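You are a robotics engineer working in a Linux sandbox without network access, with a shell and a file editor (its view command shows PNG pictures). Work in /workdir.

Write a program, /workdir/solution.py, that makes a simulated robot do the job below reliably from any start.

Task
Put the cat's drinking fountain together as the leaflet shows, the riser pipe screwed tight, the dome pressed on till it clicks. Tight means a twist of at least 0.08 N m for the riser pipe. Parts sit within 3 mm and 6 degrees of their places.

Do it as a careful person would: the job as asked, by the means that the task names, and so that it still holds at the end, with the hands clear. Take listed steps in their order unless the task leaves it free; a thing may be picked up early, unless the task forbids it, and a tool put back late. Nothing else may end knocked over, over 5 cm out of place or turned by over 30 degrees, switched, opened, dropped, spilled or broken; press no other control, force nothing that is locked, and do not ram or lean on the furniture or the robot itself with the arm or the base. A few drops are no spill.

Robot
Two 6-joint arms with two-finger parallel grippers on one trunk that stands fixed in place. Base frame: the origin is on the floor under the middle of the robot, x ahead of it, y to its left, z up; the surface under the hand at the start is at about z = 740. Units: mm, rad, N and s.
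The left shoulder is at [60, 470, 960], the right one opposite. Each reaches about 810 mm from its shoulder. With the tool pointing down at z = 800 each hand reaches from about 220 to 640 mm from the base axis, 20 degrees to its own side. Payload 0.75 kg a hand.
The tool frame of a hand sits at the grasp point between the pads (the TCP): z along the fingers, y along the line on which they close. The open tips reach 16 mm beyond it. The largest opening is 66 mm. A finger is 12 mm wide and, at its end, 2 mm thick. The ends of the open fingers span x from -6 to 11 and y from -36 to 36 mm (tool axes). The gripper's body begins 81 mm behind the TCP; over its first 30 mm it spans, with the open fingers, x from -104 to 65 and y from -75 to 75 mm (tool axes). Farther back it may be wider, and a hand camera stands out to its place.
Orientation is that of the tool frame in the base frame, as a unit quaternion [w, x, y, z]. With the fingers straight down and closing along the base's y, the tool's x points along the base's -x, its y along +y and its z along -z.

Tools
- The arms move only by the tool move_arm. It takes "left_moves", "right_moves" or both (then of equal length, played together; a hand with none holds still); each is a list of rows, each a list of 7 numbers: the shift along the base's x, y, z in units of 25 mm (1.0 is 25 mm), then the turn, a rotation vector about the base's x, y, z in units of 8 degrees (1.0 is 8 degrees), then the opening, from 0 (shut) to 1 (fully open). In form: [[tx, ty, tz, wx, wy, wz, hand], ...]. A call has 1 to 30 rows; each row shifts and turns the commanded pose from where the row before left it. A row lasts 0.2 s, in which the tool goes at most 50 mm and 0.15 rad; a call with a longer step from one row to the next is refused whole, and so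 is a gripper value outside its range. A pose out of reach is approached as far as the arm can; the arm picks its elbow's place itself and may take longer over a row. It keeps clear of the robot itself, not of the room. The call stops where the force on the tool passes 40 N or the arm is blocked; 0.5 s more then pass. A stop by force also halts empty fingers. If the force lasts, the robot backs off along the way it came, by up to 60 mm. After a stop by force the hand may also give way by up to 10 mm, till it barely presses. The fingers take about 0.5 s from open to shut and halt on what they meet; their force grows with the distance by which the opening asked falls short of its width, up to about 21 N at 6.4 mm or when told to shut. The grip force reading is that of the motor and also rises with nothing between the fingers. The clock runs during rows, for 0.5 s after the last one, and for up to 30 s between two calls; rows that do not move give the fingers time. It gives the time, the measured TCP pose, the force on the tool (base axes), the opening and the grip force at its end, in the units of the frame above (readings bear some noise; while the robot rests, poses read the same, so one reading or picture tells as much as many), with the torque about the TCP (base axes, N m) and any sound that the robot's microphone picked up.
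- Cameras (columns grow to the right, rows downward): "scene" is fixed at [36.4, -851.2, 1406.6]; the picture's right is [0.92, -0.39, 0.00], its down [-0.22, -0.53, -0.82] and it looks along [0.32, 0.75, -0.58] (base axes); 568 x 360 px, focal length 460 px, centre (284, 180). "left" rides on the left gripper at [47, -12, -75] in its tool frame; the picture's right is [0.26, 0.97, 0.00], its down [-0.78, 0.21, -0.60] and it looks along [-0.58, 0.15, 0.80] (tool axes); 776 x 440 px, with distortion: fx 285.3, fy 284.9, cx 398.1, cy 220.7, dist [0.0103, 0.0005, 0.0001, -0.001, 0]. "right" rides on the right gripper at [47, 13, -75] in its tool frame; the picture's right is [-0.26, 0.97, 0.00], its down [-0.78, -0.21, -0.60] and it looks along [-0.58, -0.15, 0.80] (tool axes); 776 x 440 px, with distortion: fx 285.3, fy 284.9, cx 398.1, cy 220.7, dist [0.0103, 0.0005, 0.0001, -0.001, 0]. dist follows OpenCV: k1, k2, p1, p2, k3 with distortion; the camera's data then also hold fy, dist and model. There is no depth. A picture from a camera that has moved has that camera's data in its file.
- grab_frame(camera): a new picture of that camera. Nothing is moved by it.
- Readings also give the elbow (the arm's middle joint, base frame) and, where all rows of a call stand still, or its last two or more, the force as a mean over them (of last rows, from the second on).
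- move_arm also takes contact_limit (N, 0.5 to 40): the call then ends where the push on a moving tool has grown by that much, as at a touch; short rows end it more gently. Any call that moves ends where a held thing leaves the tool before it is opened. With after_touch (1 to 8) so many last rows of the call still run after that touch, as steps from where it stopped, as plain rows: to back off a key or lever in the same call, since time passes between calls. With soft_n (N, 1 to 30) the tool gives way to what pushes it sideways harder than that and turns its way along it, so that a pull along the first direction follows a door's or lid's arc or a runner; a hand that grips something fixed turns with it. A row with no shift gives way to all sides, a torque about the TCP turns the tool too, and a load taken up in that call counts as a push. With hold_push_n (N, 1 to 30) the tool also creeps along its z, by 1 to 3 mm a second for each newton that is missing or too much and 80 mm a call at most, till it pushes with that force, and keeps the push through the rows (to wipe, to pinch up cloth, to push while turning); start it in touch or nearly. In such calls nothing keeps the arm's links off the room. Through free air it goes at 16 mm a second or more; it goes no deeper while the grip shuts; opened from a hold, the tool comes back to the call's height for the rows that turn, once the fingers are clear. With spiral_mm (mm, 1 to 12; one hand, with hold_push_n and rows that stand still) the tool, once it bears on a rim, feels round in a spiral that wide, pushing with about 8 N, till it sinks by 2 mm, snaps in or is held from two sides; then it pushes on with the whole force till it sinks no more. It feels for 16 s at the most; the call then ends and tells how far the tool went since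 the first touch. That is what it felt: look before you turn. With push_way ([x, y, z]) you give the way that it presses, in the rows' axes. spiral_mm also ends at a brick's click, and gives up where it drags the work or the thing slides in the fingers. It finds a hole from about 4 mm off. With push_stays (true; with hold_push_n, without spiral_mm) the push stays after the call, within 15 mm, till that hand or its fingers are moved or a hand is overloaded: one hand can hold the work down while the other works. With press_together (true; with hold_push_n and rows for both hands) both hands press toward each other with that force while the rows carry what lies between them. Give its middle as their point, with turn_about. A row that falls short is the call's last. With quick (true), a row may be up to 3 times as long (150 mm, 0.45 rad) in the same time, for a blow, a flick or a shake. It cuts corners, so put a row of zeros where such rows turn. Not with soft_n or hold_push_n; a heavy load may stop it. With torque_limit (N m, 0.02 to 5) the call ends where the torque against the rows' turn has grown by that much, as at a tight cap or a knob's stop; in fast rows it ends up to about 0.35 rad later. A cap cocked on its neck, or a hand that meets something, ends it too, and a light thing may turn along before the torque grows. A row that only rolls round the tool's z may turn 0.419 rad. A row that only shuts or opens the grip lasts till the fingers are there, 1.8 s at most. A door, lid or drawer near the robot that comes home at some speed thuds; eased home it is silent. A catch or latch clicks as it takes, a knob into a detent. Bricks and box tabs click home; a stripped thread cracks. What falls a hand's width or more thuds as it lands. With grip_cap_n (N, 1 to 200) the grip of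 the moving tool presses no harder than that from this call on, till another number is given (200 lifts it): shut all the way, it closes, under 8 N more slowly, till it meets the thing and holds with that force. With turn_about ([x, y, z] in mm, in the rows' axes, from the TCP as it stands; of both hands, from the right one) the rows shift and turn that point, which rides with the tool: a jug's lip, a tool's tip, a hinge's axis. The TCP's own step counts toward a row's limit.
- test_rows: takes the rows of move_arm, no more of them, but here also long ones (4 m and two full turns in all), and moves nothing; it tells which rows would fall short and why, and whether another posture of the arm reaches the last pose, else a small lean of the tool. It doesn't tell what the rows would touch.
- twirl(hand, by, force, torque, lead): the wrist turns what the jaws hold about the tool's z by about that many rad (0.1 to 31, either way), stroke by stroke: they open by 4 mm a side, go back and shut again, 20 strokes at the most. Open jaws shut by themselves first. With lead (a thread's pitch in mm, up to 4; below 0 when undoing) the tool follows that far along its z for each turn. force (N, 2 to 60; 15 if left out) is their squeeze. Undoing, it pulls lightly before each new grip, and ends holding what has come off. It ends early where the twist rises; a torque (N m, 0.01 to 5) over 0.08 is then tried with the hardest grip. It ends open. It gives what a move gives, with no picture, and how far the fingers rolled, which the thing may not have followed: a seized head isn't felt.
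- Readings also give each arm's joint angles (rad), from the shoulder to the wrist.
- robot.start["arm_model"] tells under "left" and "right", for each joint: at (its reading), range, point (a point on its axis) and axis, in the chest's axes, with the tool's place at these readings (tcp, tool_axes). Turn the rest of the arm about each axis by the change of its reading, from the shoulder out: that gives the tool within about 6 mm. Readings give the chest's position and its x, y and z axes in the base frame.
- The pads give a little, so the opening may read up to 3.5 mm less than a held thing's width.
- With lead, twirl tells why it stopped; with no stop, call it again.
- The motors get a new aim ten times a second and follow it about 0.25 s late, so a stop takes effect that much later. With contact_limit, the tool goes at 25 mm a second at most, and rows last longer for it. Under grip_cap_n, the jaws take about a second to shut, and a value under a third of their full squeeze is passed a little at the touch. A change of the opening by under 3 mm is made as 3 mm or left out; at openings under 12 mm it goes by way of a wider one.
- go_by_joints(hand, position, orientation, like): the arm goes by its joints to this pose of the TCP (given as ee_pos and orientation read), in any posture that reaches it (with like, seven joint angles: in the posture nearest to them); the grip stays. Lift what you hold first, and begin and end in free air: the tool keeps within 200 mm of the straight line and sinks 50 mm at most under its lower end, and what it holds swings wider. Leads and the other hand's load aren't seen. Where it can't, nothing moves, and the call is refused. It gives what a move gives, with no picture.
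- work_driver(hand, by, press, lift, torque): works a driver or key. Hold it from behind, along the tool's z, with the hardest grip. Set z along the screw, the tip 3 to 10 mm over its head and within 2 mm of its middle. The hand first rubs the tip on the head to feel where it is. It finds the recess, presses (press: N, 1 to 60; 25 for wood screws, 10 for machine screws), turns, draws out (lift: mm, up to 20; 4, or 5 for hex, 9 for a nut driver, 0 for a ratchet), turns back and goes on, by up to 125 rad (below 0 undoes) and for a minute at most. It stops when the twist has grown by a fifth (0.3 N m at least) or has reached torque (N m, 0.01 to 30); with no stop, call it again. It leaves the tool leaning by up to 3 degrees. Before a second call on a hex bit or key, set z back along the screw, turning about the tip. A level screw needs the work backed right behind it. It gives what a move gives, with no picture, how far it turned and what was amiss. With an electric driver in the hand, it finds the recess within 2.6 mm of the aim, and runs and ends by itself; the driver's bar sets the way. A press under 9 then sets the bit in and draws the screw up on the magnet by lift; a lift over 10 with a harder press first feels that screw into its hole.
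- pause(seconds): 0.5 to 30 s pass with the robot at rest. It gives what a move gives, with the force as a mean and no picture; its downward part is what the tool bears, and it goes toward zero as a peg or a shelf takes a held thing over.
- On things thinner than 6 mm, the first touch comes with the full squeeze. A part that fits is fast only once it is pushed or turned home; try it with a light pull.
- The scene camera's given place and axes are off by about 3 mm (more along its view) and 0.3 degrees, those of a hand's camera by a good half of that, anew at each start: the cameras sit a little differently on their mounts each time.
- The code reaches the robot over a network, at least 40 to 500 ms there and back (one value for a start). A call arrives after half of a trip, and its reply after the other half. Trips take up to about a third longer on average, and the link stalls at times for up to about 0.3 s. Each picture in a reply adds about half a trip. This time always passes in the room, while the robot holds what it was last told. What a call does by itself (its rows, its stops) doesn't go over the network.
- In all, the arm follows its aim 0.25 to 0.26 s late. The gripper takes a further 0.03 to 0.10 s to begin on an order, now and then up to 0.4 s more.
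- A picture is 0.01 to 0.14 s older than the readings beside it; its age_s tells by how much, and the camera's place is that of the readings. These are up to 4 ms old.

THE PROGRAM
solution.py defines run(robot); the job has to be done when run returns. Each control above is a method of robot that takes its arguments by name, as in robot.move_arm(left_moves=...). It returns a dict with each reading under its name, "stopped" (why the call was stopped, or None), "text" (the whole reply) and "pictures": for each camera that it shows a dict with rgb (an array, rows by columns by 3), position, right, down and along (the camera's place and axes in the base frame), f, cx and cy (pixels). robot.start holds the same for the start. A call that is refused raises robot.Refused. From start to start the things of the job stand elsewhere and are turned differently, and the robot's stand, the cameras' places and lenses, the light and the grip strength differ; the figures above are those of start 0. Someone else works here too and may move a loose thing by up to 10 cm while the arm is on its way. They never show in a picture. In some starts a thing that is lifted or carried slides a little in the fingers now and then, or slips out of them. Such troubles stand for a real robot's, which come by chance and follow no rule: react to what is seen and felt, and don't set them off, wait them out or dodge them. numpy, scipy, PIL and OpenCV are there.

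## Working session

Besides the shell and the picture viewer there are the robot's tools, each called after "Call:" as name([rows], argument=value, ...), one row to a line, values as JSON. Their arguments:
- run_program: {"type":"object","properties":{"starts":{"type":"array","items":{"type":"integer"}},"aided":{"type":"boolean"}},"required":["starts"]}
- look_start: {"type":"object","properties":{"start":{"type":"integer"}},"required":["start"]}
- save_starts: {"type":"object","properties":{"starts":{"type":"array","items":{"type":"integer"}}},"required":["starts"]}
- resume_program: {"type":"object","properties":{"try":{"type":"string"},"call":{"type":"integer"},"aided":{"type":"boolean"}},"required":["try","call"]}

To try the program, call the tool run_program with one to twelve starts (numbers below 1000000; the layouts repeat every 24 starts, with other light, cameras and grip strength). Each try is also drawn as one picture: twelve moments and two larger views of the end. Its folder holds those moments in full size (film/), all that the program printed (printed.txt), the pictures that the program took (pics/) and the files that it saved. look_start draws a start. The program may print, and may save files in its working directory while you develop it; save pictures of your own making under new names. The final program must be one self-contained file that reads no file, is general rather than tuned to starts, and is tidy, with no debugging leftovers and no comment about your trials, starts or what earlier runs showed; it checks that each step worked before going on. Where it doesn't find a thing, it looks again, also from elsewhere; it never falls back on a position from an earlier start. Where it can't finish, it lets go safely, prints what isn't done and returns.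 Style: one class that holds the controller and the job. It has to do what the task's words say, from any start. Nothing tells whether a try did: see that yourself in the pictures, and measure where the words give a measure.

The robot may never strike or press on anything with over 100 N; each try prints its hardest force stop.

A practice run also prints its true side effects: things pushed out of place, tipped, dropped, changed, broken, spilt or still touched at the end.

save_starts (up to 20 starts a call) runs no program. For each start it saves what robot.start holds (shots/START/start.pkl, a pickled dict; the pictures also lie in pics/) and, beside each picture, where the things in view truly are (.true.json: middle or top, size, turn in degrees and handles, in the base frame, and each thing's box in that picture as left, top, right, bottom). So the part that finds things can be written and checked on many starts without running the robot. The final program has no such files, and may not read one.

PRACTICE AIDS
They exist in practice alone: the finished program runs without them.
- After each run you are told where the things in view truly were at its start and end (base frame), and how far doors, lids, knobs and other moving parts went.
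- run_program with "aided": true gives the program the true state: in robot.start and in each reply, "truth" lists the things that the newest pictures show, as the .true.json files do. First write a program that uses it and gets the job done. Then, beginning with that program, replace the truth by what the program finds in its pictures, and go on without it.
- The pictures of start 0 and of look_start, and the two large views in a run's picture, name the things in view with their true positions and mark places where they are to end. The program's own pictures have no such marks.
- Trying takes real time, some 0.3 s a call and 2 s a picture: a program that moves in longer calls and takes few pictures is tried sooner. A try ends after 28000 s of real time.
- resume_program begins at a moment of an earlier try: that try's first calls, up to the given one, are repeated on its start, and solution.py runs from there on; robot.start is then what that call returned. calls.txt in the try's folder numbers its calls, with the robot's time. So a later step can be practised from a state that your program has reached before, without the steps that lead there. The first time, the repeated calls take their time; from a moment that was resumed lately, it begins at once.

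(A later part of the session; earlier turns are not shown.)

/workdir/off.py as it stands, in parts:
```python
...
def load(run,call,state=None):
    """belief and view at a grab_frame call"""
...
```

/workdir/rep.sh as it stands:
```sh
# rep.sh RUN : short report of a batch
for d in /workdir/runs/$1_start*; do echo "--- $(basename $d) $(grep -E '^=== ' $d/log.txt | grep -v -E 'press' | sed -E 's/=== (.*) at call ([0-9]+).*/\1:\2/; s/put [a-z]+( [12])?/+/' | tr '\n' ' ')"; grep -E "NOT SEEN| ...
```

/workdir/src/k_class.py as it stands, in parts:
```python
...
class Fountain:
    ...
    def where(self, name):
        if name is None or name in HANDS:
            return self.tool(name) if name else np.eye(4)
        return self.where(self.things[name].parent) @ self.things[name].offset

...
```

Call:
run_program(starts=[37,38,39,40,41,42,43,44,45,46,47,58], aided=true)

```text
start 37: the program ran to its end; ended at 851 s after 434 calls; force stops 0; side effects: none; picture: runs/037_start37/film.png
truly, at the start (base frame, mm): fountain basin middle [595.0, 98.0, 771.0], turned -97.0 degrees; water pump middle [535.0, 274.0, 764.0], turned -82.0 degrees; foam block middle [350.0, 322.0, 755.0], turned 117.0 degrees; foam block middle [467.0, 257.0, 759.0], turned -84.0 degrees; filter deck middle [653.0, 357.0, 752.0], turned -90.0 degrees; carbon filter middle [502.0, 450.0, 751.0], turned -93.0 degrees; carbon filter middle [502.0, 373.0, 751.0], turned -87.0 degrees; drinking dish middle [650.0, -223.0, 757.0], turned -90.0 degrees; spacer middle [533.0, -253.0, 755.0], turned -90.0 degrees; cascade saucer middle [498.0, -151.0, 753.0], turned -90.0 degrees; riser pipe middle [473.0, -245.0, 791.0], turned -90.0 degrees; bubbler dome middle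 [495.0, -315.0, 755.0], turned -90.0 degrees; filter tray middle [585.0, 357.0, 745.0], turned -90.0 degrees; dish tray middle [585.0, -223.0, 749.0], turned -90.0 degrees
truly, at the end (base frame, mm): fountain basin middle [312.0, 17.0, 771.0], turned -97.0 degrees; filter deck middle [312.0, 17.0, 790.0], turned -97.0 degrees; carbon filter middle [319.0, 73.0, 794.0], turned -97.0 degrees; carbon filter middle [306.0, -38.0, 794.0], turned -97.0 degrees; drinking dish middle [312.0, 18.0, 809.0], turned -97.0 degrees; cascade saucer middle [312.0, 17.0, 853.0], turned -68.0 degrees; riser pipe middle [312.0, 17.0, 826.0], turned 140.0 degrees; bubbler dome middle [312.0, 18.0, 874.0], turned -57.0 degrees; filter tray middle [585.0, 357.0, 745.0], turned -90.0 degrees; dish tray middle [585.0, -223.0, 749.0], turned -90.0 degrees
done up to ['dome']

start 38: the program ran to its end; ended at 864 s after 407 calls; force stops 0; side effects: none; picture: runs/037_start38/film.png
truly, at the start (base frame, mm): fountain basin middle [553.0, -74.0, 771.0], turned -110.0 degrees; water pump middle [491.0, 121.0, 764.0], turned -79.0 degrees; foam block middle [279.0, 172.0, 755.0], turned 104.0 degrees; foam block middle [424.0, 101.0, 759.0], turned -81.0 degrees; filter deck middle [604.0, 210.0, 752.0], turned -87.0 degrees; carbon filter middle [449.0, 296.0, 751.0], turned -90.0 degrees; carbon filter middle [483.0, 206.0, 751.0], turned 14.0 degrees; drinking dish middle [600.0, -373.0, 757.0], turned -90.0 degrees; spacer middle [469.0, -408.0, 755.0], turned 31.0 degrees; cascade saucer middle [448.0, -301.0, 753.0], turned -90.0 degrees; riser pipe middle [423.0, -395.0, 791.0], turned -90.0 degrees; bubbler dome middle [445.0, -465.0, 755.0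], turned -90.0 degrees; filter tray middle [537.0, 207.0, 745.0], turned -87.0 degrees; dish tray middle [535.0, -373.0, 749.0], turned -90.0 degrees
truly, at the end (base frame, mm): fountain basin middle [320.0, -20.0, 771.0], turned -99.0 degrees; filter deck middle [319.0, -21.0, 790.0], turned -99.0 degrees; carbon filter middle [311.0, -75.0, 794.0], turned 81.0 degrees; carbon filter middle [328.0, 34.0, 794.0], turned -99.0 degrees; drinking dish middle [319.0, -21.0, 809.0], turned -99.0 degrees; cascade saucer middle [319.0, -21.0, 853.0], turned -69.0 degrees; riser pipe middle [319.0, -20.0, 826.0], turned 140.0 degrees; bubbler dome middle [445.0, -465.0, 755.0], turned -90.0 degrees; dish tray middle [535.0, -373.0, 749.0], turned -90.0 degrees; filter tray middle [537.0, 208.0, 745.0], turned -87.0 degrees
done up to ['saucer']

start 39: the program ran to its end; ended at 802 s after 426 calls; force stops 0; side effects: none; picture: runs/037_start39/film.png
truly, at the start (base frame, mm): fountain basin middle [522.0, 12.0, 771.0], turned -177.0 degrees; water pump middle [485.0, 224.0, 764.0], turned -82.0 degrees; foam block middle [311.0, 284.0, 755.0], turned -5.0 degrees; foam block middle [417.0, 207.0, 759.0], turned -84.0 degrees; filter deck middle [603.0, 307.0, 752.0], turned -90.0 degrees; carbon filter middle [370.0, 467.0, 747.0], turned -73.0 degrees; carbon filter middle [452.0, 323.0, 751.0], turned -87.0 degrees; drinking dish middle [600.0, -273.0, 757.0], turned -90.0 degrees; spacer middle [483.0, -303.0, 755.0], turned -90.0 degrees; cascade saucer middle [448.0, -201.0, 753.0], turned -90.0 degrees; riser pipe middle [423.0, -295.0, 791.0], turned -90.0 degrees; bubbler dome middle [445.0, -365.0, 755.0], turned -90.0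 degrees; filter tray middle [535.0, 307.0, 745.0], turned -90.0 degrees
truly, at the end (base frame, mm): fountain basin middle [330.0, -1.0, 771.0], turned -177.0 degrees; filter deck middle [330.0, 0.0, 790.0], turned -177.0 degrees; carbon filter middle [385.0, 3.0, 794.0], turned -177.0 degrees; carbon filter middle [275.0, -3.0, 793.0], turned -177.0 degrees; drinking dish middle [330.0, 0.0, 809.0], turned 3.0 degrees; spacer middle [329.0, -1.0, 833.0], turned -46.0 degrees; cascade saucer middle [329.0, -1.0, 853.0], turned -65.0 degrees; riser pipe middle [330.0, -1.0, 826.0], turned 122.0 degrees; bubbler dome middle [330.0, -1.0, 874.0], turned -35.0 degrees; filter tray middle [535.0, 307.0, 745.0], turned -90.0 degrees; dish tray middle [535.0, -273.0, 749.0], turned -90.0 degrees
done up to ['dome']

start 40: the program ran to its end; ended at 767 s after 425 calls; force stops 0; side effects: none; picture: runs/037_start40/film.png
truly, at the start (base frame, mm): fountain basin middle [521.0, 12.0, 771.0], turned 82.0 degrees; water pump middle [485.0, 224.0, 764.0], turned -82.0 degrees; foam block middle [281.0, 257.0, 755.0], turned 134.0 degrees; foam block middle [417.0, 207.0, 759.0], turned -84.0 degrees; filter deck middle [603.0, 307.0, 752.0], turned -90.0 degrees; carbon filter middle [452.0, 400.0, 751.0], turned -93.0 degrees; carbon filter middle [447.0, 313.0, 751.0], turned -154.0 degrees; drinking dish middle [608.0, -292.0, 757.0], turned -93.0 degrees; spacer middle [254.0, -240.0, 751.0], turned 155.0 degrees; cascade saucer middle [460.0, -212.0, 753.0], turned -93.0 degrees; riser pipe middle [430.0, -304.0, 791.0], turned -93.0 degrees; bubbler dome middle [448.0, -375.0, 755.0], turned -93.0 degrees; filter tray middle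 [535.0, 307.0, 745.0], turned -90.0 degrees
truly, at the end (base frame, mm): fountain basin middle [312.0, 5.0, 771.0], turned 82.0 degrees; filter deck middle [313.0, 5.0, 790.0], turned -98.0 degrees; carbon filter middle [304.0, -50.0, 794.0], turned -98.0 degrees; carbon filter middle [321.0, 59.0, 794.0], turned 82.0 degrees; drinking dish middle [313.0, 5.0, 809.0], turned -98.0 degrees; cascade saucer middle [313.0, 5.0, 853.0], turned -69.0 degrees; riser pipe middle [313.0, 5.0, 826.0], turned 123.0 degrees; filter tray middle [535.0, 307.0, 745.0], turned -90.0 degrees; dish tray middle [543.0, -288.0, 749.0], turned -93.0 degrees
done up to ['dome']

start 41: the program ran to its end; ended at 781 s after 422 calls; force stops 0; side effects: none; picture: runs/037_start41/film.png
truly, at the start (base frame, mm): fountain basin middle [542.0, -70.0, 771.0], turned 176.0 degrees; water pump middle [485.0, 124.0, 764.0], turned -82.0 degrees; foam block middle [324.0, 205.0, 755.0], turned -54.0 degrees; foam block middle [417.0, 107.0, 759.0], turned -84.0 degrees; filter deck middle [603.0, 207.0, 752.0], turned -90.0 degrees; carbon filter middle [452.0, 300.0, 751.0], turned -93.0 degrees; carbon filter middle [446.0, 211.0, 751.0], turned 18.0 degrees; drinking dish middle [600.0, -373.0, 757.0], turned -90.0 degrees; spacer middle [463.0, -381.0, 755.0], turned -93.0 degrees; cascade saucer middle [448.0, -301.0, 753.0], turned -90.0 degrees; riser pipe middle [423.0, -395.0, 791.0], turned -90.0 degrees; bubbler dome middle [445.0, -465.0, 755.0], turned -90.0 degrees; filter tray middle [535.0, 207.0, 745.0], turned -90.0 degrees; dish tray middle [535.0, -373.0, 749.0], turned -90.0 degrees
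truly, at the end (base frame, mm): fountain basin middle [344.0, -8.0, 771.0], turned 166.0 degrees; filter deck middle [345.0, -8.0, 790.0], turned 166.0 degrees; carbon filter middle [292.0, 6.0, 794.0], turned 166.0 degrees; carbon filter middle [399.0, -22.0, 794.0], turned -14.0 degrees; drinking dish middle [346.0, -8.0, 809.0], turned -14.0 degrees; spacer middle [345.0, -8.0, 833.0], turned -39.0 degrees; cascade saucer middle [344.0, -9.0, 853.0], turned -44.0 degrees; riser pipe middle [345.0, -8.0, 826.0], turned 141.0 degrees; bubbler dome middle [345.0, -8.0, 874.0], turned -98.0 degrees; dish tray middle [536.0, -373.0, 749.0], turned -90.0 degrees; filter tray middle [535.0, 207.0, 745.0], turned -90.0 degrees
done up to ['dome']

start 42: the program ran to its end; ended at 753 s after 427 calls; force stops 0; side effects: none; picture: runs/037_start42/film.png
truly, at the start (base frame, mm): fountain basin middle [535.0, 17.0, 771.0], turned 83.0 degrees; water pump middle [485.0, 224.0, 764.0], turned -82.0 degrees; foam block middle [362.0, 320.0, 755.0], turned 97.0 degrees; foam block middle [417.0, 207.0, 759.0], turned -84.0 degrees; filter deck middle [603.0, 307.0, 752.0], turned -90.0 degrees; carbon filter middle [452.0, 400.0, 751.0], turned -93.0 degrees; carbon filter middle [452.0, 323.0, 751.0], turned -87.0 degrees; drinking dish middle [600.0, -273.0, 757.0], turned -90.0 degrees; spacer middle [483.0, -303.0, 755.0], turned -90.0 degrees; cascade saucer middle [448.0, -201.0, 753.0], turned -90.0 degrees; riser pipe middle [423.0, -295.0, 791.0], turned -90.0 degrees; bubbler dome middle [445.0, -365.0, 755.0], turned -90.0 degrees; dish tray middle [535.0, -273.0, 749.0], turned -90.0 degrees; filter tray middle [535.0, 307.0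, 745.0], turned -90.0 degrees
truly, at the end (base frame, mm): fountain basin middle [314.0, -2.0, 771.0], turned 80.0 degrees; filter deck middle [314.0, -1.0, 790.0], turned -100.0 degrees; carbon filter middle [323.0, 53.0, 794.0], turned 80.0 degrees; carbon filter middle [305.0, -56.0, 794.0], turned -100.0 degrees; drinking dish middle [314.0, -1.0, 809.0], turned -100.0 degrees; cascade saucer middle [314.0, -2.0, 853.0], turned -45.0 degrees; riser pipe middle [314.0, -1.0, 826.0], turned 137.0 degrees; bubbler dome middle [314.0, -1.0, 874.0], turned -82.0 degrees; filter tray middle [535.0, 307.0, 745.0], turned -90.0 degrees; dish tray middle [535.0, -273.0, 749.0], turned -90.0 degrees
done up to ['dome']

start 43: the program ran to its end; ended at 838 s after 470 calls; force stops 0; side effects: none; picture: runs/037_start43/film.png
truly, at the start (base frame, mm): fountain basin middle [531.0, -96.0, 771.0], turned -97.0 degrees; water pump middle [485.0, 124.0, 764.0], turned -82.0 degrees; foam block middle [417.0, 157.0, 759.0], turned -96.0 degrees; foam block middle [417.0, 107.0, 759.0], turned -84.0 degrees; filter deck middle [603.0, 207.0, 752.0], turned -90.0 degrees; carbon filter middle [452.0, 300.0, 751.0], turned -93.0 degrees; carbon filter middle [295.0, 149.0, 747.0], turned 167.0 degrees; drinking dish middle [600.0, -373.0, 757.0], turned -90.0 degrees; spacer middle [483.0, -403.0, 755.0], turned -90.0 degrees; cascade saucer middle [448.0, -301.0, 753.0], turned -90.0 degrees; riser pipe middle [423.0, -395.0, 791.0], turned -90.0 degrees; bubbler dome middle [445.0, -465.0, 755.0], turned -90.0 degrees; filter tray middle [535.0, 207.0, 745.0], turned -90.0 degrees; dish tray middle [535.0, -373.0, 749.0], turned -90.0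 degrees
truly, at the end (base frame, mm): fountain basin middle [294.0, -24.0, 771.0], turned -102.0 degrees; filter deck middle [295.0, -24.0, 790.0], turned -102.0 degrees; carbon filter middle [306.0, 30.0, 794.0], turned -102.0 degrees; carbon filter middle [284.0, -78.0, 794.0], turned -102.0 degrees; drinking dish middle [295.0, -24.0, 809.0], turned -102.0 degrees; spacer middle [295.0, -24.0, 833.0], turned -38.0 degrees; cascade saucer middle [294.0, -25.0, 853.0], turned -41.0 degrees; riser pipe middle [295.0, -24.0, 826.0], turned 141.0 degrees; bubbler dome middle [295.0, -24.0, 874.0], turned -74.0 degrees; dish tray middle [535.0, -373.0, 749.0], turned -90.0 degrees; filter tray middle [535.0, 207.0, 745.0], turned -90.0 degrees
done up to ['dome']

start 44: the program ran to its end; ended at 942 s after 496 calls; force stops 0; side effects: none; picture: runs/037_start44/film.png
truly, at the start (base frame, mm): fountain basin middle [526.0, -66.0, 771.0], turned -77.0 degrees; water pump middle [477.0, 124.0, 764.0], turned -83.0 degrees; foam block middle [422.0, 164.0, 759.0], turned -143.0 degrees; foam block middle [409.0, 107.0, 759.0], turned -85.0 degrees; filter deck middle [596.0, 205.0, 752.0], turned -91.0 degrees; carbon filter middle [445.0, 300.0, 751.0], turned -94.0 degrees; carbon filter middle [445.0, 223.0, 751.0], turned -88.0 degrees; drinking dish middle [610.0, -388.0, 757.0], turned -93.0 degrees; spacer middle [251.0, -370.0, 751.0], turned -150.0 degrees; cascade saucer middle [461.0, -309.0, 753.0], turned -93.0 degrees; riser pipe middle [432.0, -402.0, 791.0], turned -93.0 degrees; bubbler dome middle [450.0, -473.0, 755.0], turned -93.0 degrees; filter tray middle [528.0, 206.0, 745.0], turned -91.0 degrees; dish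 tray middle [545.0, -385.0, 749.0], turned -93.0 degrees
truly, at the end (base frame, mm): fountain basin middle [317.0, -12.0, 771.0], turned -39.0 degrees; filter deck middle [318.0, -12.0, 790.0], turned -39.0 degrees; carbon filter middle [276.0, 23.0, 794.0], turned 141.0 degrees; carbon filter middle [360.0, -47.0, 794.0], turned 141.0 degrees; drinking dish middle [318.0, -11.0, 809.0], turned -39.0 degrees; spacer middle [317.0, -13.0, 833.0], turned -94.0 degrees; cascade saucer middle [317.0, -13.0, 853.0], turned -41.0 degrees; riser pipe middle [317.0, -12.0, 826.0], turned 134.0 degrees; bubbler dome middle [317.0, -12.0, 874.0], turned -128.0 degrees; dish tray middle [545.0, -385.0, 749.0], turned -93.0 degrees; filter tray middle [528.0, 206.0, 745.0], turned -91.0 degrees
done up to ['dome']

start 45: the program ran to its end; ended at 923 s after 465 calls; force stops 0; side effects: none; picture: runs/037_start45/film.png
truly, at the start (base frame, mm): fountain basin middle [568.0, 107.0, 771.0], turned -155.0 degrees; water pump middle [488.0, 302.0, 764.0], turned -81.0 degrees; foam block middle [347.0, 363.0, 755.0], turned 32.0 degrees; foam block middle [420.0, 284.0, 759.0], turned -83.0 degrees; filter deck middle [604.0, 388.0, 752.0], turned -89.0 degrees; carbon filter middle [451.0, 477.0, 751.0], turned -92.0 degrees; carbon filter middle [452.0, 400.0, 751.0], turned -86.0 degrees; drinking dish middle [600.0, -173.0, 757.0], turned -90.0 degrees; spacer middle [483.0, -203.0, 755.0], turned -90.0 degrees; cascade saucer middle [448.0, -101.0, 753.0], turned -90.0 degrees; riser pipe middle [423.0, -195.0, 791.0], turned -90.0 degrees; bubbler dome middle [445.0, -265.0, 755.0], turned -90.0 degrees; dish tray middle [535.0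, -173.0, 749.0], turned -90.0 degrees; filter tray middle [536.0, 386.0, 745.0], turned -89.0 degrees
truly, at the end (base frame, mm): fountain basin middle [313.0, 1.0, 771.0], turned -136.0 degrees; filter deck middle [314.0, 1.0, 790.0], turned -136.0 degrees; carbon filter middle [274.0, -37.0, 794.0], turned -136.0 degrees; carbon filter middle [354.0, 39.0, 794.0], turned -136.0 degrees; drinking dish middle [314.0, 2.0, 809.0], turned -136.0 degrees; spacer middle [313.0, 0.0, 833.0], turned -66.0 degrees; cascade saucer middle [313.0, 0.0, 853.0], turned -77.0 degrees; riser pipe middle [314.0, 1.0, 826.0], turned 123.0 degrees; bubbler dome middle [314.0, 1.0, 874.0], turned -78.0 degrees; filter tray middle [536.0, 386.0, 745.0], turned -89.0 degrees; dish tray middle [535.0, -173.0, 749.0], turned -90.0 degrees
done up to ['dome']

start 46: the program ran to its end; ended at 947 s after 435 calls; force stops 0; side effects: none; picture: runs/037_start46/film.png
truly, at the start (base frame, mm): fountain basin middle [552.0, -64.0, 771.0], turned -6.0 degrees; water pump middle [485.0, 92.0, 764.0], turned -82.0 degrees; foam block middle [287.0, 167.0, 755.0], turned 19.0 degrees; foam block middle [416.0, 75.0, 759.0], turned -84.0 degrees; filter deck middle [603.0, 174.0, 752.0], turned -90.0 degrees; carbon filter middle [452.0, 268.0, 751.0], turned -93.0 degrees; carbon filter middle [472.0, 187.0, 751.0], turned 80.0 degrees; drinking dish middle [605.0, -391.0, 757.0], turned -92.0 degrees; spacer middle [249.0, -404.0, 751.0], turned -1.0 degrees; cascade saucer middle [455.0, -314.0, 753.0], turned -92.0 degrees; riser pipe middle [427.0, -408.0, 791.0], turned -92.0 degrees; bubbler dome middle [447.0, -478.0, 755.0], turned -92.0 degrees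; filter tray middle [535.0, 175.0, 745.0], turned -90.0 degrees; dish tray middle [540.0, -389.0, 749.0], turned -92.0 degrees; fountain leaflet middle [815.0, -83.0, 873.0], turned -90.0 degrees
truly, at the end (base frame, mm): fountain basin middle [323.0, -10.0, 771.0], turned -27.0 degrees; filter deck middle [324.0, -10.0, 790.0], turned 153.0 degrees; carbon filter middle [274.0, 15.0, 794.0], turned -26.0 degrees; carbon filter middle [373.0, -35.0, 794.0], turned -27.0 degrees; drinking dish middle [324.0, -9.0, 809.0], turned -27.0 degrees; spacer middle [324.0, -10.0, 833.0], turned -86.0 degrees; cascade saucer middle [323.0, -10.0, 853.0], turned -57.0 degrees; riser pipe middle [323.0, -10.0, 826.0], turned 165.0 degrees; bubbler dome middle [324.0, -9.0, 875.0], turned 38.0 degrees; dish tray middle [540.0, -389.0, 749.0], turned -92.0 degrees; filter tray middle [535.0, 175.0, 745.0], turned -90.0 degrees
done up to ['dome']

start 47: the program ran to its end; ended at 736 s after 429 calls; force stops 0; side effects: none; picture: runs/037_start47/film.png
truly, at the start (base frame, mm): fountain basin middle [528.0, 27.0, 771.0], turned 103.0 degrees; water pump middle [485.0, 224.0, 764.0], turned -82.0 degrees; foam block middle [323.0, 281.0, 755.0], turned -37.0 degrees; foam block middle [417.0, 207.0, 759.0], turned -84.0 degrees; filter deck middle [603.0, 307.0, 752.0], turned -90.0 degrees; carbon filter middle [452.0, 400.0, 751.0], turned -93.0 degrees; carbon filter middle [452.0, 323.0, 751.0], turned -87.0 degrees; drinking dish middle [607.0, -283.0, 757.0], turned -89.0 degrees; spacer middle [484.0, -283.0, 755.0], turned -178.0 degrees; cascade saucer middle [454.0, -214.0, 753.0], turned -89.0 degrees; riser pipe middle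 [430.0, -308.0, 791.0], turned -89.0 degrees; bubbler dome middle [453.0, -378.0, 755.0], turned -89.0 degrees; filter tray middle [535.0, 307.0, 745.0], turned -90.0 degrees
truly, at the end (base frame, mm): fountain basin middle [319.0, 3.0, 771.0], turned 97.0 degrees; filter deck middle [319.0, 4.0, 790.0], turned -83.0 degrees; carbon filter middle [312.0, 59.0, 794.0], turned 97.0 degrees; carbon filter middle [326.0, -51.0, 794.0], turned -83.0 degrees; drinking dish middle [320.0, 5.0, 809.0], turned -83.0 degrees; spacer middle [319.0, 3.0, 833.0], turned -151.0 degrees; cascade saucer middle [319.0, 3.0, 853.0], turned -61.0 degrees; riser pipe middle [319.0, 4.0, 826.0], turned 122.0 degrees; bubbler dome middle [319.0, 4.0, 874.0], turned -33.0 degrees; filter tray middle [538.0, 305.0, 745.0], turned -90.0 degrees; dish tray middle [542.0, -284.0, 749.0], turned -89.0 degrees
done up to ['dome']

start 58: the program ran to its end; ended at 804 s after 448 calls; force stops 0; side effects: none; picture: runs/037_start58/film.png
truly, at the start (base frame, mm): fountain basin middle [559.0, -69.0, 771.0], turned 107.0 degrees; water pump middle [485.0, 124.0, 764.0], turned -82.0 degrees; foam block middle [280.0, 159.0, 755.0], turned 71.0 degrees; foam block middle [417.0, 107.0, 759.0], turned -84.0 degrees; filter deck middle [603.0, 207.0, 752.0], turned -90.0 degrees; carbon filter middle [452.0, 300.0, 751.0], turned -93.0 degrees; carbon filter middle [452.0, 223.0, 751.0], turned -87.0 degrees; drinking dish middle [600.0, -373.0, 757.0], turned -90.0 degrees; spacer middle [481.0, -391.0, 755.0], turned 57.0 degrees; cascade saucer middle [448.0, -301.0, 753.0], turned -90.0 degrees; riser pipe middle [423.0, -395.0, 791.0], turned -90.0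 degrees; bubbler dome middle [445.0, -465.0, 755.0], turned -90.0 degrees; filter tray middle [535.0, 207.0, 745.0], turned -90.0 degrees; dish tray middle [535.0, -373.0, 749.0], turned -90.0 degrees
truly, at the end (base frame, mm): fountain basin middle [315.0, -6.0, 771.0], turned 84.0 degrees; filter deck middle [315.0, -6.0, 790.0], turned -96.0 degrees; carbon filter middle [321.0, 49.0, 794.0], turned 84.0 degrees; carbon filter middle [309.0, -61.0, 794.0], turned -96.0 degrees; drinking dish middle [315.0, -5.0, 809.0], turned -96.0 degrees; cascade saucer middle [315.0, -6.0, 853.0], turned -57.0 degrees; riser pipe middle [315.0, -6.0, 826.0], turned 158.0 degrees; bubbler dome middle [315.0, -6.0, 874.0], turned 32.0 degrees; dish tray middle [535.0, -373.0, 749.0], turned -90.0 degrees; filter tray middle [533.0, 212.0, 745.0], turned -92.0 degrees
done up to ['dome']
```

```bash
cd /workdir && bash rep.sh 037; tail -50 runs/037_start38/log.txt | cut -c1-200
```

```text
--- 037_start37 basin:18 pump:34 +:45 foam 1:60 +:69 foam 2:83 +:94 pipe:110 +:124 deck:209 +:223 filter 1:247 +:256 filter 2:271 +:281 dish:295 +:307 spacer:336 +:347 saucer:368 +:377 dome:401 +:410 end:434 
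The fountain is put together.
--- 037_start38 basin:21 pump:35 +:48 foam 1:64 +:74 foam 2:90 +:99 pipe:114 +:128 deck:205 +:217 filter 1:247 +:258 filter 2:274 +:284 dish:300 +:314 spacer:339 +:350 saucer:370 +:381 dome:403 end:407 
I can't reach the dome
Not done: dome
--- 037_start39 basin:21 pump:35 +:48 foam 1:64 +:74 foam 2:90 +:99 pipe:116 +:129 deck:200 +:214 filter 1:240 +:250 filter 2:265 +:276 dish:292 +:305 spacer:333 +:342 saucer:362 +:371 dome:393 +:403 end:426 
The fountain is put together.
--- 037_start40 basin:18 pump:33 +:45 foam 1:60 +:71 foam 2:85 +:94 pipe:111 +:123 deck:196 +:210 filter 1:238 +:247 filter 2:263 +:275 dish:290 +:303 spacer:332 +:341 saucer:361 +:370 dome:389 +:399 end:425 
The fountain is put together.
--- 037_start41 basin:21 pump:36 +:50 foam 1:65 +:76 foam 2:91 +:101 pipe:116 +:129 deck:203 +:217 filter 1:239 +:248 filter 2:263 +:274 dish:288 +:300 spacer:323 +:334 saucer:352 +:362 dome:386 +:395 end:422 
The fountain is put together.
--- 037_start42 basin:18 pump:34 +:46 foam 1:61 +:70 foam 2:86 +:96 pipe:113 +:125 deck:205 +:217 filter 1:240 +:250 filter 2:266 +:276 dish:299 +:313 spacer:339 +:348 saucer:368 +:377 dome:395 +:404 end:427 
The fountain is put together.
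--- 037_start43 basin:18 pump:84 +:95 foam 1:110 +:120 foam 2:134 +:143 pipe:159 +:171 deck:246 +:258 filter 1:286 +:295 filter 2:310 +:319 dish:335 +:348 spacer:376 +:385 saucer:407 +:416 dome:434 +:444 end:470 
   [34] NOT SEEN basin
The fountain is put together.
--- 037_start44 basin:34 pump:59 +:70 +:99 foam 1:115 +:126 foam 2:142 +:153 pipe:167 +:179 deck:268 +:280 filter 1:303 +:312 filter 2:327 +:337 dish:364 +:378 spacer:401 +:410 saucer:434 +:443 dome:461 +:470 end:496 
   [296] NOT SEEN deck
The fountain is put together.
--- 037_start45 basin:18 pump:44 +:56 foam 1:70 +:79 foam 2:95 +:129 pipe:144 +:156 deck:245 +:258 filter 1:283 +:292 filter 2:306 +:315 dish:330 +:342 spacer:370 +:380 saucer:404 +:413 dome:432 +:441 end:465 
   [98] NOT SEEN foam 2
The fountain is put together.
--- 037_start46 basin:18 pump:44 +:55 foam 1:70 +:79 foam 2:93 +:103 pipe:118 +:133 deck:214 +:228 filter 1:252 +:264 filter 2:280 +:290 dish:306 +:318 spacer:345 +:354 saucer:374 +:384 dome:402 +:411 end:435 
The fountain is put together.
--- 037_start47 basin:18 pump:31 +:43 foam 1:58 +:67 foam 2:81 +:91 pipe:106 +:122 deck:205 +:217 filter 1:245 +:256 filter 2:272 +:282 dish:298 +:310 spacer:335 +:344 saucer:363 +:372 dome:390 +:399 end:429 
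   [111] NOT SEEN pipe
The fountain is put together.
--- 037_start58 basin:18 pump:32 +:44 foam 1:59 +:68 +:93 foam 2:109 +:118 pipe:132 +:144 deck:227 +:239 filter 1:261 +:271 filter 2:287 +:299 dish:314 +:328 spacer:355 +:364 saucer:385 +:394 dome:412 +:422 end:448 
The fountain is put together.
   [378] right grip 0 gap 26.0 12.0
   [379] right at [ 456.3 -297.7  794.6] miss [ 4.1  2.2  1.5  0.2 -0.3 -0.1] gap 26.0 F [0.3, -0.6, -3.8] t 813.8 
   [380] right at [ 459.5 -296.2  826.3] miss [ 3.2  1.6  1.7  0.1 -0.1 -0.2] gap 26.0 F [-0.6, 0.9, -3.8] t 815.9 
   [381] right saw saucer:190/0.78 S 1 cam [-0.  0.  0. -0.  0. -0.]
      truth dish [319.0, -21.0, 809.0] [796.0, 822.0] -99.0 0 err [ 2.2  2.  -0.1] -0.4
      truth spacer [319.0, -20.0, 833.0] [822.0, 844.0] 93.0 0 err [ 2.4  1.3 -0.1] -42.4
      truth saucer [456.0, -298.0, 811.0] [802.0, 821.0] -90.0 0 err [1.2 0.8 0.5] 89.4
=== put saucer at call 381, t 815.9
   [382] right at [323.1 -19.3 919.3] miss [-0.6 -2.3  2.   0.3  0.1 -0.1] gap 26.0 F [1.3, 0.3, 2.4] t 821.6 
   [383] right saw dish:205/0.95 saucer:191/0.81 S 2 cam [ 0.1  0.2  0.   0.  -0.   0. ]
   [384] right at [323.  -19.7 902.1] miss [-0.5 -2.3 -0.2 -0.2  0.1 -0. ] gap 26.0 F [-0.1, 0.0, 2.5] t 824.5 
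   [385] right saw dish:250/0.90 saucer:191/0.83 S 1 cam [-0.1  0.   0.1  0.  -0.  -0. ]
      saucer off seat [-0.3 -2.4 33.9 -0.3  0.2 -0. ]
   [386] right at [324.2 -17.2 902.9] miss [ 0.6  0.3  0.6  0.3 -0.   0. ] gap 26.0 F [-2.0, -5.7, -0.1] t 827.0 
   [387] right saw dish:240/0.88 saucer:191/0.82 S 2 cam [ 0.1  0.  -0.1  0.  -0.   0. ]
      saucer off seat [ 0.7  0.4 35.1  0.4 -0.2  0. ]
   [388] right at [323.1 -19.3 889.5] miss [-0.3 -1.8  0.2 -0.1  0.1  0. ] gap 26.0 F [1.2, 0.7, 2.3] t 830.4 
   [389] right saw dish:284/0.84 saucer:191/0.83 S 1 cam [-0.  -0.  -0.1 -0.   0.  -0. ]
      saucer off seat [-0.5 -1.8 21.   0.   0.3  0. ]
    tuck saucer 18 0
   [390] right at [321.5 -23.3 892.3] miss [-0.2 -1.8 -1.3 -0.1  0.3 -0.1] gap 26.0 F [4.8, 8.5, -2.3] t 833.6 
   [391] right at [323.3 -22.1 894.7] miss [ 1.6 -0.6  1.1  0.  -0.1 -0. ] gap 26.0 F [-2.7, -5.3, -1.3] t 835.3 
   [392] right at [322.  -23.4 891.7] miss [ 0.3 -1.9 -1.9 -0.1  0.1 -0.1] gap 26.0 F [1.8, 2.5, 0.6] t 837.0 
   [393] right saw dish:238/0.81 saucer:190/0.83 S 0 cam [-0.   0.   0.1  0.  -0.  -0. ]
   [394] right at [322.1 -22.  886.5] miss [ 0.5 -0.5  1.4  0.2  0.1 -0.1] gap 26.0 F [-0.4, -0.5, 3.4] t 840.0 
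   [395] right at [324.2 -17.8 888.7] miss [ 1.9  2.3  3.7  0.5 -0.4 -0. ] gap 26.0 F [-3.8, -7.7, 0.4] t 841.9 
   [396] right at [324.8 -14.9 887.7] miss [ 1.2  2.5  4.5  0.8 -0.6  0.2] gap 26.0 F [-4.4, -8.2, -0.3] t 844.2 
   [397] right at [322.6 -18.5 878.6] miss [-0.9 -1.1  0.4  0.2 -0.2  0.2] gap 26.0 F [-1.1, -1.7, 1.2] t 846.5 
   [398] right saw dish:289/0.79 saucer:178/0.85 S 1 cam [ 0.  -0.  -0.2 -0.   0.   0. ]
      saucer off seat [-1.  -1.5 10.2 -1.1  0.6  0.2]
   [399] right at [323.3 -18.5 868.9] miss [ 0.1 -1.   3.6  0.  -0.2  0.2] gap 25.8 F [2.7, 4.1, 9.8] t 850.1 
   [400] right grip 33.8 gap 33.8 0.1
   [401] right at [322.  -20.7 912.9] miss [-0.5 -1.2  1.2  0.1 -0.1  0. ] gap 33.8 F [0.4, 0.6, -3.5] t 853.7 
   [402] right at [320.7 -22.8 937.8] miss [-1.3 -2.1 -0.1  0.  -0.   0. ] gap 66.0 F [-0.6, 1.1, -3.0] t 855.4 
   [403] right saw dish:380/0.88 saucer:144/0.95 pipe:18/1.00 S 3 cam [-0.1 -0.   0.3  0.   0.   0. ]
      saucer off seat [ 0.3 -0.   0.6  0.3 -0.2  0.3]
      truth spacer [319.0, -21.0, 833.0] [822.0, 844.0] 93.0 0 err [ 2.7  2.5 -0.1] -42.5
      truth saucer [319.0, -21.0, 853.0] [844.0, 862.0] -69.0 0 err [ 2.6  1.6 -0.1] 89.8
=== dome at call 403, t 855.4
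I can't reach the dome
   [404] left grip 66.0 gap 66.0 0.0
   [405] left at [290.7 399.1 988.4] miss [ 0.7 -0.9 -1.6  0.   0.3 -0.1] gap 66.0 F [-4.0, 0.4, -2.4] t 859.1 
   [406] right grip 66.0 gap 66.0 0.1
   [407] right at [ 290.7 -400.5  988.1] miss [ 0.7 -0.5 -1.7 -0.2  0.2  0.1] gap 66.0 F [4.8, 1.8, 0.9] t 863.9 
Not done: dome
      truth spacer [319.0, -21.0, 833.0] [822.0, 844.0] 93.0 0 err [ 2.7  2.5 -0.1] -42.5
      truth saucer [319.0, -21.0, 853.0] [844.0, 862.0] -69.0 0 err [ 2.6  1.6 -0.1] 89.8
=== end at call 407, t 863.9
[ -0.6  -1.1  -3.8  -6.  -11.3 101.1   0.    0.2  -0.2   2.4  -6.4   0.   -0.8   0.5   1.7   0.2  -0.    0.    0.    0.    0.    0.    0.   -0. ] [  3.3  -3.1 -19.1  -2.2  13.9   5.8   4.8  11.9   5.7
[-22.4  -1.7  -3.4  58.3   5.2 -37.5   0.    0.5  -1.1  -2.8  -5.6   0.   -0.9  -2.    1.6  -0.6  -1.8   1.4  -0.    0.    0.    0.1  -0.    0. ] [ 7.3 -7.3 -5.6  6.7  9.1 -3.4  4.9 11.8 10.9  1.1  3.
```

```bash
cd /workdir && cat off.py && grep -n "dome" runs/037_start38/log.txt | head -20 | cut -c1-220; head -40 runs/037_start38/log.txt | cut -c1-220
```

```text
"""offline helpers"""
import pickle,json,time,sys,glob
src=''.join(open(f).read() for f in sorted(glob.glob('/workdir/src/*.py')))
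exec(compile(src,'main','exec'))
np.set_printoptions(precision=1,suppress=True,linewidth=200)
NAMES={'fountain basin':'basin','water pump':'pump','foam block':'foam','filter deck':'deck','carbon filter':'filter','drinking dish':'dish','spacer':'spacer','cascade saucer':'saucer','riser pipe':'pipe','bubbler dome':'dome','dish tray':'tray','filter tray':'tray'}
def draw(f,view,names=None,sc=1):
    im=cv2.resize(view.rgb.astype(np.uint8),None,fx=sc,fy=sc,interpolation=cv2.INTER_CUBIC); view.pose=f.camera(view.hand)
    items=[(f.things[n].shape,f.where(n),f.screens([n])) for n in names or f.things if f.known(n)]+[(s,T,[]) for s,T in f.fingers(view.hand)]
    for s,T,scr in items:
        P,n,m,w,_=find_edges(view,s,T,scr,2.5); uv=project(view,transform(inverse(view.pose)@T,P))
        for u,mm,ww in zip(uv,m,w): cv2.circle(im,tuple(np.round(((u+.5)*sc-.5)*8).astype(int)),7,(0,255,0) if ww>.2 and np.linalg.norm(u-mm)<1.2 else (255,0,0),-1,cv2.LINE_AA,3)
    return im
def mont(ims,out,cols=2):
    h,w=ims[0].shape[:2]; M=np.zeros((h*((len(ims)+cols-1)//cols),w*cols,3),np.uint8)
    for k,i in enumerate(ims): M[h*(k//cols):h*(k//cols)+i.shape[0],w*(k%cols):w*(k%cols)+i.shape[1]]=i
    cv2.imwrite(out,M[...,::-1])
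def truth_of(s):
    th={}
    for c in ('scene','left','right'):
        for t in json.load(open(f'/workdir/shots/{s}/pics/000_{c}.true.json'))['things']: th[t['name'],tuple(t['centre'])]=t
    return name_truth(th.values())
def name_truth(ts):
    out={}
    for t in ts:
        n=NAMES.get(t['name'])
        if n in('foam','filter','tray'): n+=' 2' if n+' 1' in out else ' 1'
        if n: out[n]=upright(*t['centre'][:2],t['foot_top_z'][0],np.radians(t['yaw']))
    return out

_logs={}
def load(run,call,state=None):
    """belief and view at a grab_frame call"""
    d=sorted(glob.glob(f'/workdir/runs/{run}*'),key=len)[0]
    if d not in _logs: _logs[d]=pickle.load(open(d+'/log.pkl','rb'))
    st,log=_logs[d]; grabs=[e for e in log if e[1]=='grab_frame']
    k=[e[0] for e in grabs].index(call); files=sorted([f for f in glob.glob(d+'/pics/*.png') if not f.split('/')[-1].startswith('000')],key=lambda f:int(f.split('/')[-1].split('_')[0]))
    hand=grabs[k][2]['camera']; pic=dict(grabs[k][3]['pictures'][hand]); fn=files[k-len(grabs)]; assert hand in fn
    pic['rgb']=cv2.imread(fn)[...,::-1]
    f=Fountain.__new__(Fountain); f.__dict__.update(pickle.load(open(d+(f'/state_{state}.pkl' if state else f'/st/{call:03d}.pkl'),'rb')))
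    for n,t in f.things.items(): t.shape=SHAPES[n.split()[0]]; t.task=TASKS.get(n.split()[0])
    if state: f.take_readings([e for e in log if e[0]<call and e[1]!='grab_frame'][-1][3])
    f.truth=grabs[k][3].get('truth')
    return f,f.take_view(hand,pic)
def tw(t): return np.r_[t[:3], np.degrees(t[3:])]
22:   [12] right saw dome:17/0.71 S 0 cam [-0.1 -0.   0.  -0.   0.  -0. ]
541:=== dome at call 403, t 855.4
542:I can't reach the dome
547:Not done: dome
   [1] right at [ 287.9 -399.8  986.6] miss [-2.1  0.2 -3.4 -0.3  0.  -0. ] gap 66.0 F [4.3, 2.1, 0.7] t 2.8 
   [2] left at [ 301.5  270.7 1001.7] miss [ 1.5  0.7  1.7 -0.2 -0.1  0.1] gap 66.0 F [4.6, -4.4, 0.4] t 5.0 
   [3] left saw f:94/1.00 f:103/0.94 S 2 cam [ 0.4  0.2 -1.3 -0.1  0.1  0. ]
   [3] left saw deck:299/0.94 S 1 cam [ 0.4 -3.7  1.5 -2.2 -0.2  0.6]
   [3] left saw filter 1:93/0.87 S 0 cam [-0.1 -0.1  0.1  0.   0.   0.1]
   [3] left saw pump:39/0.85 S 0 cam [ 0.1  0.  -0.3  0.  -0.  -0.1]
   [4] left at [371.  270.7 998.9] miss [ 1.   0.7 -1.1  0.   0.2 -0.1] gap 0.0 F [-4.9, 2.7, -1.1] t 14.0 
   [5] left saw filter 2:73/0.88 S 0 cam [ 0.3 -0.2 -0.4 -0.  -0.   0.1]
   [6] left at [489.6 268.1 991.9] miss [-0.4 -1.9  1.8 -0.1 -0.3 -0.2] gap 0.0 F [-7.9, 2.9, -3.2] t 19.5 
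   [7] left saw deck:78/1.00 filter 1:120/1.00 filter 2:78/1.00 pump:65/0.91 S 19 cam [ 3.3 10.  -1.6  1.5 -0.3 -5.3]
   [8] left at [378.5  89.7 981.1] miss [-1.3 -0.2  1.  -0.  -0.   0.1] gap 65.8 F [-7.2, 9.3, -3.8] t 25.1 
   [9] left saw deck:59/0.97 filter 1:74/0.93 filter 2:95/0.93 pump:60/1.00 S 2 cam [ 0.6  1.8 -0.1 -0.   0.  -0. ]
   [9] left saw basin:191/0.82 S 0 cam [-0.2 -0.2  0.1 -0.  -0.  -0. ]
   [9] left saw foam 1:24/1.00 S 0 cam [-0. -0.  0.  0.  0. -0.]
   [10] left at [288.9 400.2 990.5] miss [-1.   0.2  0.4 -0.2 -0.2 -0.3] gap 65.8 F [2.9, -1.1, 0.7] t 31.7 
   [11] right at [ 298.9 -271.   994.9] miss [-1.1 -1.  -5.1 -0.5  1.  -0.2] gap 66.0 F [-5.0, -3.8, -2.2] t 34.0 
   [12] right saw f:103/0.95 f:95/0.99 S 4 cam [ 1.1 -2.  -1.4  0.1  0.1 -0.1]
   [12] right saw basin:138/0.88 S 1 cam [-2.6  5.7  4.   2.3  0.7  0.1]
   [12] right saw dish:92/0.71 S 3 cam [ 2.6 -3.  -1.8  0.7  0.4 -0.1]
   [12] right saw tray 2:67/0.93 S 0 cam [-0. -0.  0. -0. -0.  0.]
   [12] right saw saucer:71/1.00 S 0 cam [ 0.4 -0.  -1.1  0.1 -0.1  0. ]
   [12] right saw dome:17/0.71 S 0 cam [-0.1 -0.   0.  -0.   0.  -0. ]
   [13] right at [ 369.9 -268.9  997.4] miss [-0.1  1.  -2.6 -0.1  0.6  0.1] gap 0.0 F [-5.8, -2.7, -0.5] t 40.0 
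   [14] right saw saucer:42/1.00 foam 1:15/0.93 S 1 cam [ 2.  -1.8 -0.8 -0.2 -0.1  0.4]
   [14] right saw pipe:40/0.85 S 0 cam [-0.2 -0.2  0.5 -0.   0.1 -0. ]
   [14] right saw spacer:29/0.90 S 0 cam [-0.  -0.   0.1  0.   0.  -0. ]
   [15] right at [ 490.  -268.8  990. ] miss [ 0.   1.2  0.  -0.1  0.1 -0.1] gap 0.0 F [-8.3, -3.2, -3.1] t 43.9 
   [16] right saw basin:131/0.58 dish:225/0.97 saucer:66/1.00 spacer:53/0.92 S 3 cam [-1.1 -0.4  1.   0.3 -0.  -0.1]
   [17] right at [381.8 -91.5 982.4] miss [ 1.8 -1.5  2.3  0.2  0.  -0.5] gap 65.8 F [-7.3, -8.3, -2.4] t 47.9 
   [18] right saw basin:205/0.70 deck:186/0.90 dish:195/0.74 saucer:68/0.99 pump:27/1.00 spacer:37/0.84 S 9 cam [-0.3 -1.4  0.3 -0.4  0.5  0. ]
   [18] right saw tray 1:61/0.84 S 0 cam [-0. -0.  0. -0.  0. -0.]
   [19] right at [ 291.  -399.9  989.4] miss [ 1.   0.2 -0.5 -0.3 -0.1  0.3] gap 65.8 F [4.3, 2.3, 0.6] t 52.7 
   [20] left at [239.8 270.9 997.9] miss [-0.2  0.9 -2.1  0.5  0.2  0.1] gap 0.0 F [-3.1, 3.9, -2.3] t 55.0 
   [21] left saw foam 2:23/0.91 S 0 cam [ 0.  -0.   0.2 -0.   0.   0. ]
      truth basin [553.0, -74.0, 771.0] [740.0, 802.0] -110.0 0 err [ 1.8  0.4 -0. ] -0.2
=== basin at call 21, t 55.0
   [22] left at [290.3 398.8 988.8] miss [ 0.3 -1.2 -1.2  0.   0.3 -0. ] gap 0.0 F [0.4, -1.4, 2.7] t 59.1 
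   [23] right at [488.9 -45.  853.2] miss [ 2.2  0.6  3.8  0.2 -0.6 -0.1] gap 65.8 F [-9.1, -10.1, -0.5] t 63.9 
   [24] right saw basin:313/0.73 deck:325/0.82 filter 1:48/0.85 pump:74/0.93 S 3 cam [ 0.  -0.1  0.6  0.1 -0.  -0. ]
   [25] right at [489.6 -43.4 821.2] miss [ 2.4  1.   2.9  0.3 -0.4 -0.1] gap 35.8 F [1.1, 0.9, 1.6] t 66.8 
```

```bash
cd /workdir && cat mo.py sv.py; python mo.py 037_start38 12 14 16 18; cat > /tmp/a.py <<E
from off import *
f,v=load('037_start38',403)
print(f.where('dome')[:3,3])
E
OMP_NUM_THREADS=1 PYTHONPATH=. python /tmp/a.py
```

```text
import sys,cv2,numpy as np,glob
d=sorted(glob.glob(f'/workdir/runs/{sys.argv[1]}*'),key=len)[0]; ims=[cv2.imread(f'{d}/ov/{int(n):03d}.jpg') for n in sys.argv[2:]]
while len(ims)%2 and len(ims)>1: ims.append(ims[0]*0)
cv2.imwrite('/workdir/pics/a.png',np.vstack([np.hstack(ims[k:k+2]) for k in range(0,len(ims),2)]))
"""replay of the first survey: python sv.py [-v] RUN..."""
from off import *
import re,os
V='-v' in sys.argv
class F(Fountain):
    def match_things(s,view,names,starts=None,shapes=None):
        r=super().match_things(view,names,starts,shapes)
        if V and starts is None: print('        try',[(n,c.count,round(float(c.share),2)) for n,c in zip(names,r.scores)],round(r.surprise))
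        elif V and r.scores[0].share>.4: print('        cand',names,r.poses[0][:2,3],r.scores[0].count,round(float(r.scores[0].share),2),round(r.surprise),round(s.shown(view,names[0])[1],2))
        return r
def pictures(d):
    st,log=pickle.load(open(d+'/log.pkl','rb')); txt=open(d+'/log.txt').read()
    end=int(re.search(r'=== \w+ at call (\d+)',txt).group(1))
    files=sorted([f for f in glob.glob(d+'/pics/*.png') if not f.split('/')[-1].startswith('000')],key=lambda f:int(f.split('/')[-1].split('_')[0]))
    grabs=[e[0] for e in log if e[1]=='grab_frame']; assert len(files)==len(grabs)
    for h in HANDS: st['pictures'][h]['rgb']=np.zeros((4,4,3))
    out=[]; last=None
    for n,name,k,r in log:
        if n>end: break
        if name!='grab_frame': last=r; continue
        pic=dict(r['pictures'][k['camera']]); pic['rgb']=cv2.imread(files[grabs.index(n)])[...,::-1]
        out.append((n,k['camera'],last,pic,r.get('truth')))
    return st,out
def replay(d):
    st,pics=pictures(d); f=F(Record(start=st)); wanted=('basin','deck','dish',*TRAYS)+PARTS[3:]; when={}; truth={}; wrong=[]
    for n,hand,last,pic,tr in pics:
        for t in tr: truth[t['name'],tuple(np.round(np.array(t['centre'])/4))]=t
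    for k,(n,hand,last,pic,tr) in enumerate(pics):
        if V: print('  picture',n)
        f.take_readings(last); v=f.take_view(hand,pic); f.search(v,wanted)
        for m in wanted:
            if f.known(m):
                when.setdefault(m,k+1); T=f.where(m)
                e=min([np.hypot(*(T[:2,3]-t['centre'][:2])) for t in truth.values() if NAMES.get(t['name'])==m.split()[0]],default=999)
                if e>48 and not any(w[0]==m for w in wrong): wrong.append((m,n,T[:2,3].round()))
            else: when.pop(m,0)
        if k>=7 and all(f.known(m) or m in TRAYS for m in wanted): break
    errs={m:min([np.hypot(*(f.where(m)[:2,3]-t['centre'][:2])) for t in truth.values() if NAMES.get(t['name'])==m.split()[0]],default=999) for m in wanted if f.known(m)}
    return f"{d.split('/')[-1]} {k+1}/{len(pics)} late {[(m,w) for m,w in when.items() if w>8]} missing {[m for m in wanted if not f.known(m)]} wrong {wrong} end {[(m,round(e)) for m,e in errs.items() if e>16]}".replace(' late []','').replace(' missing []','').replace(' wrong []','').replace(' end []','')
if __name__=='__main__':
    ds=[d for a in sys.argv[1:] if a!='-v' for d in sorted(glob.glob(f'/workdir/runs/{a}' if 'start' in a else f'/workdir/runs/{a}_start*'))]
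    if V: [print(replay(d)) for d in ds]
    else:
        from multiprocessing import Pool
        for r in Pool(2).imap(replay,ds): print(r,flush=True)Traceback (most recent call last):
  File "/tmp/a.py", line 1, in <module>
    from off import *
  File "/workdir/off.py", line 4, in <module>
    exec(compile(src,'main','exec'))
    ~~~~^^^^^^^^^^^^^^^^^^^^^^^^^^^^
  File "main", line 10, in <module>
    for s,T,scr in items:
    ^^^^^^
ModuleNotFoundError: No module named 'cv2'
```

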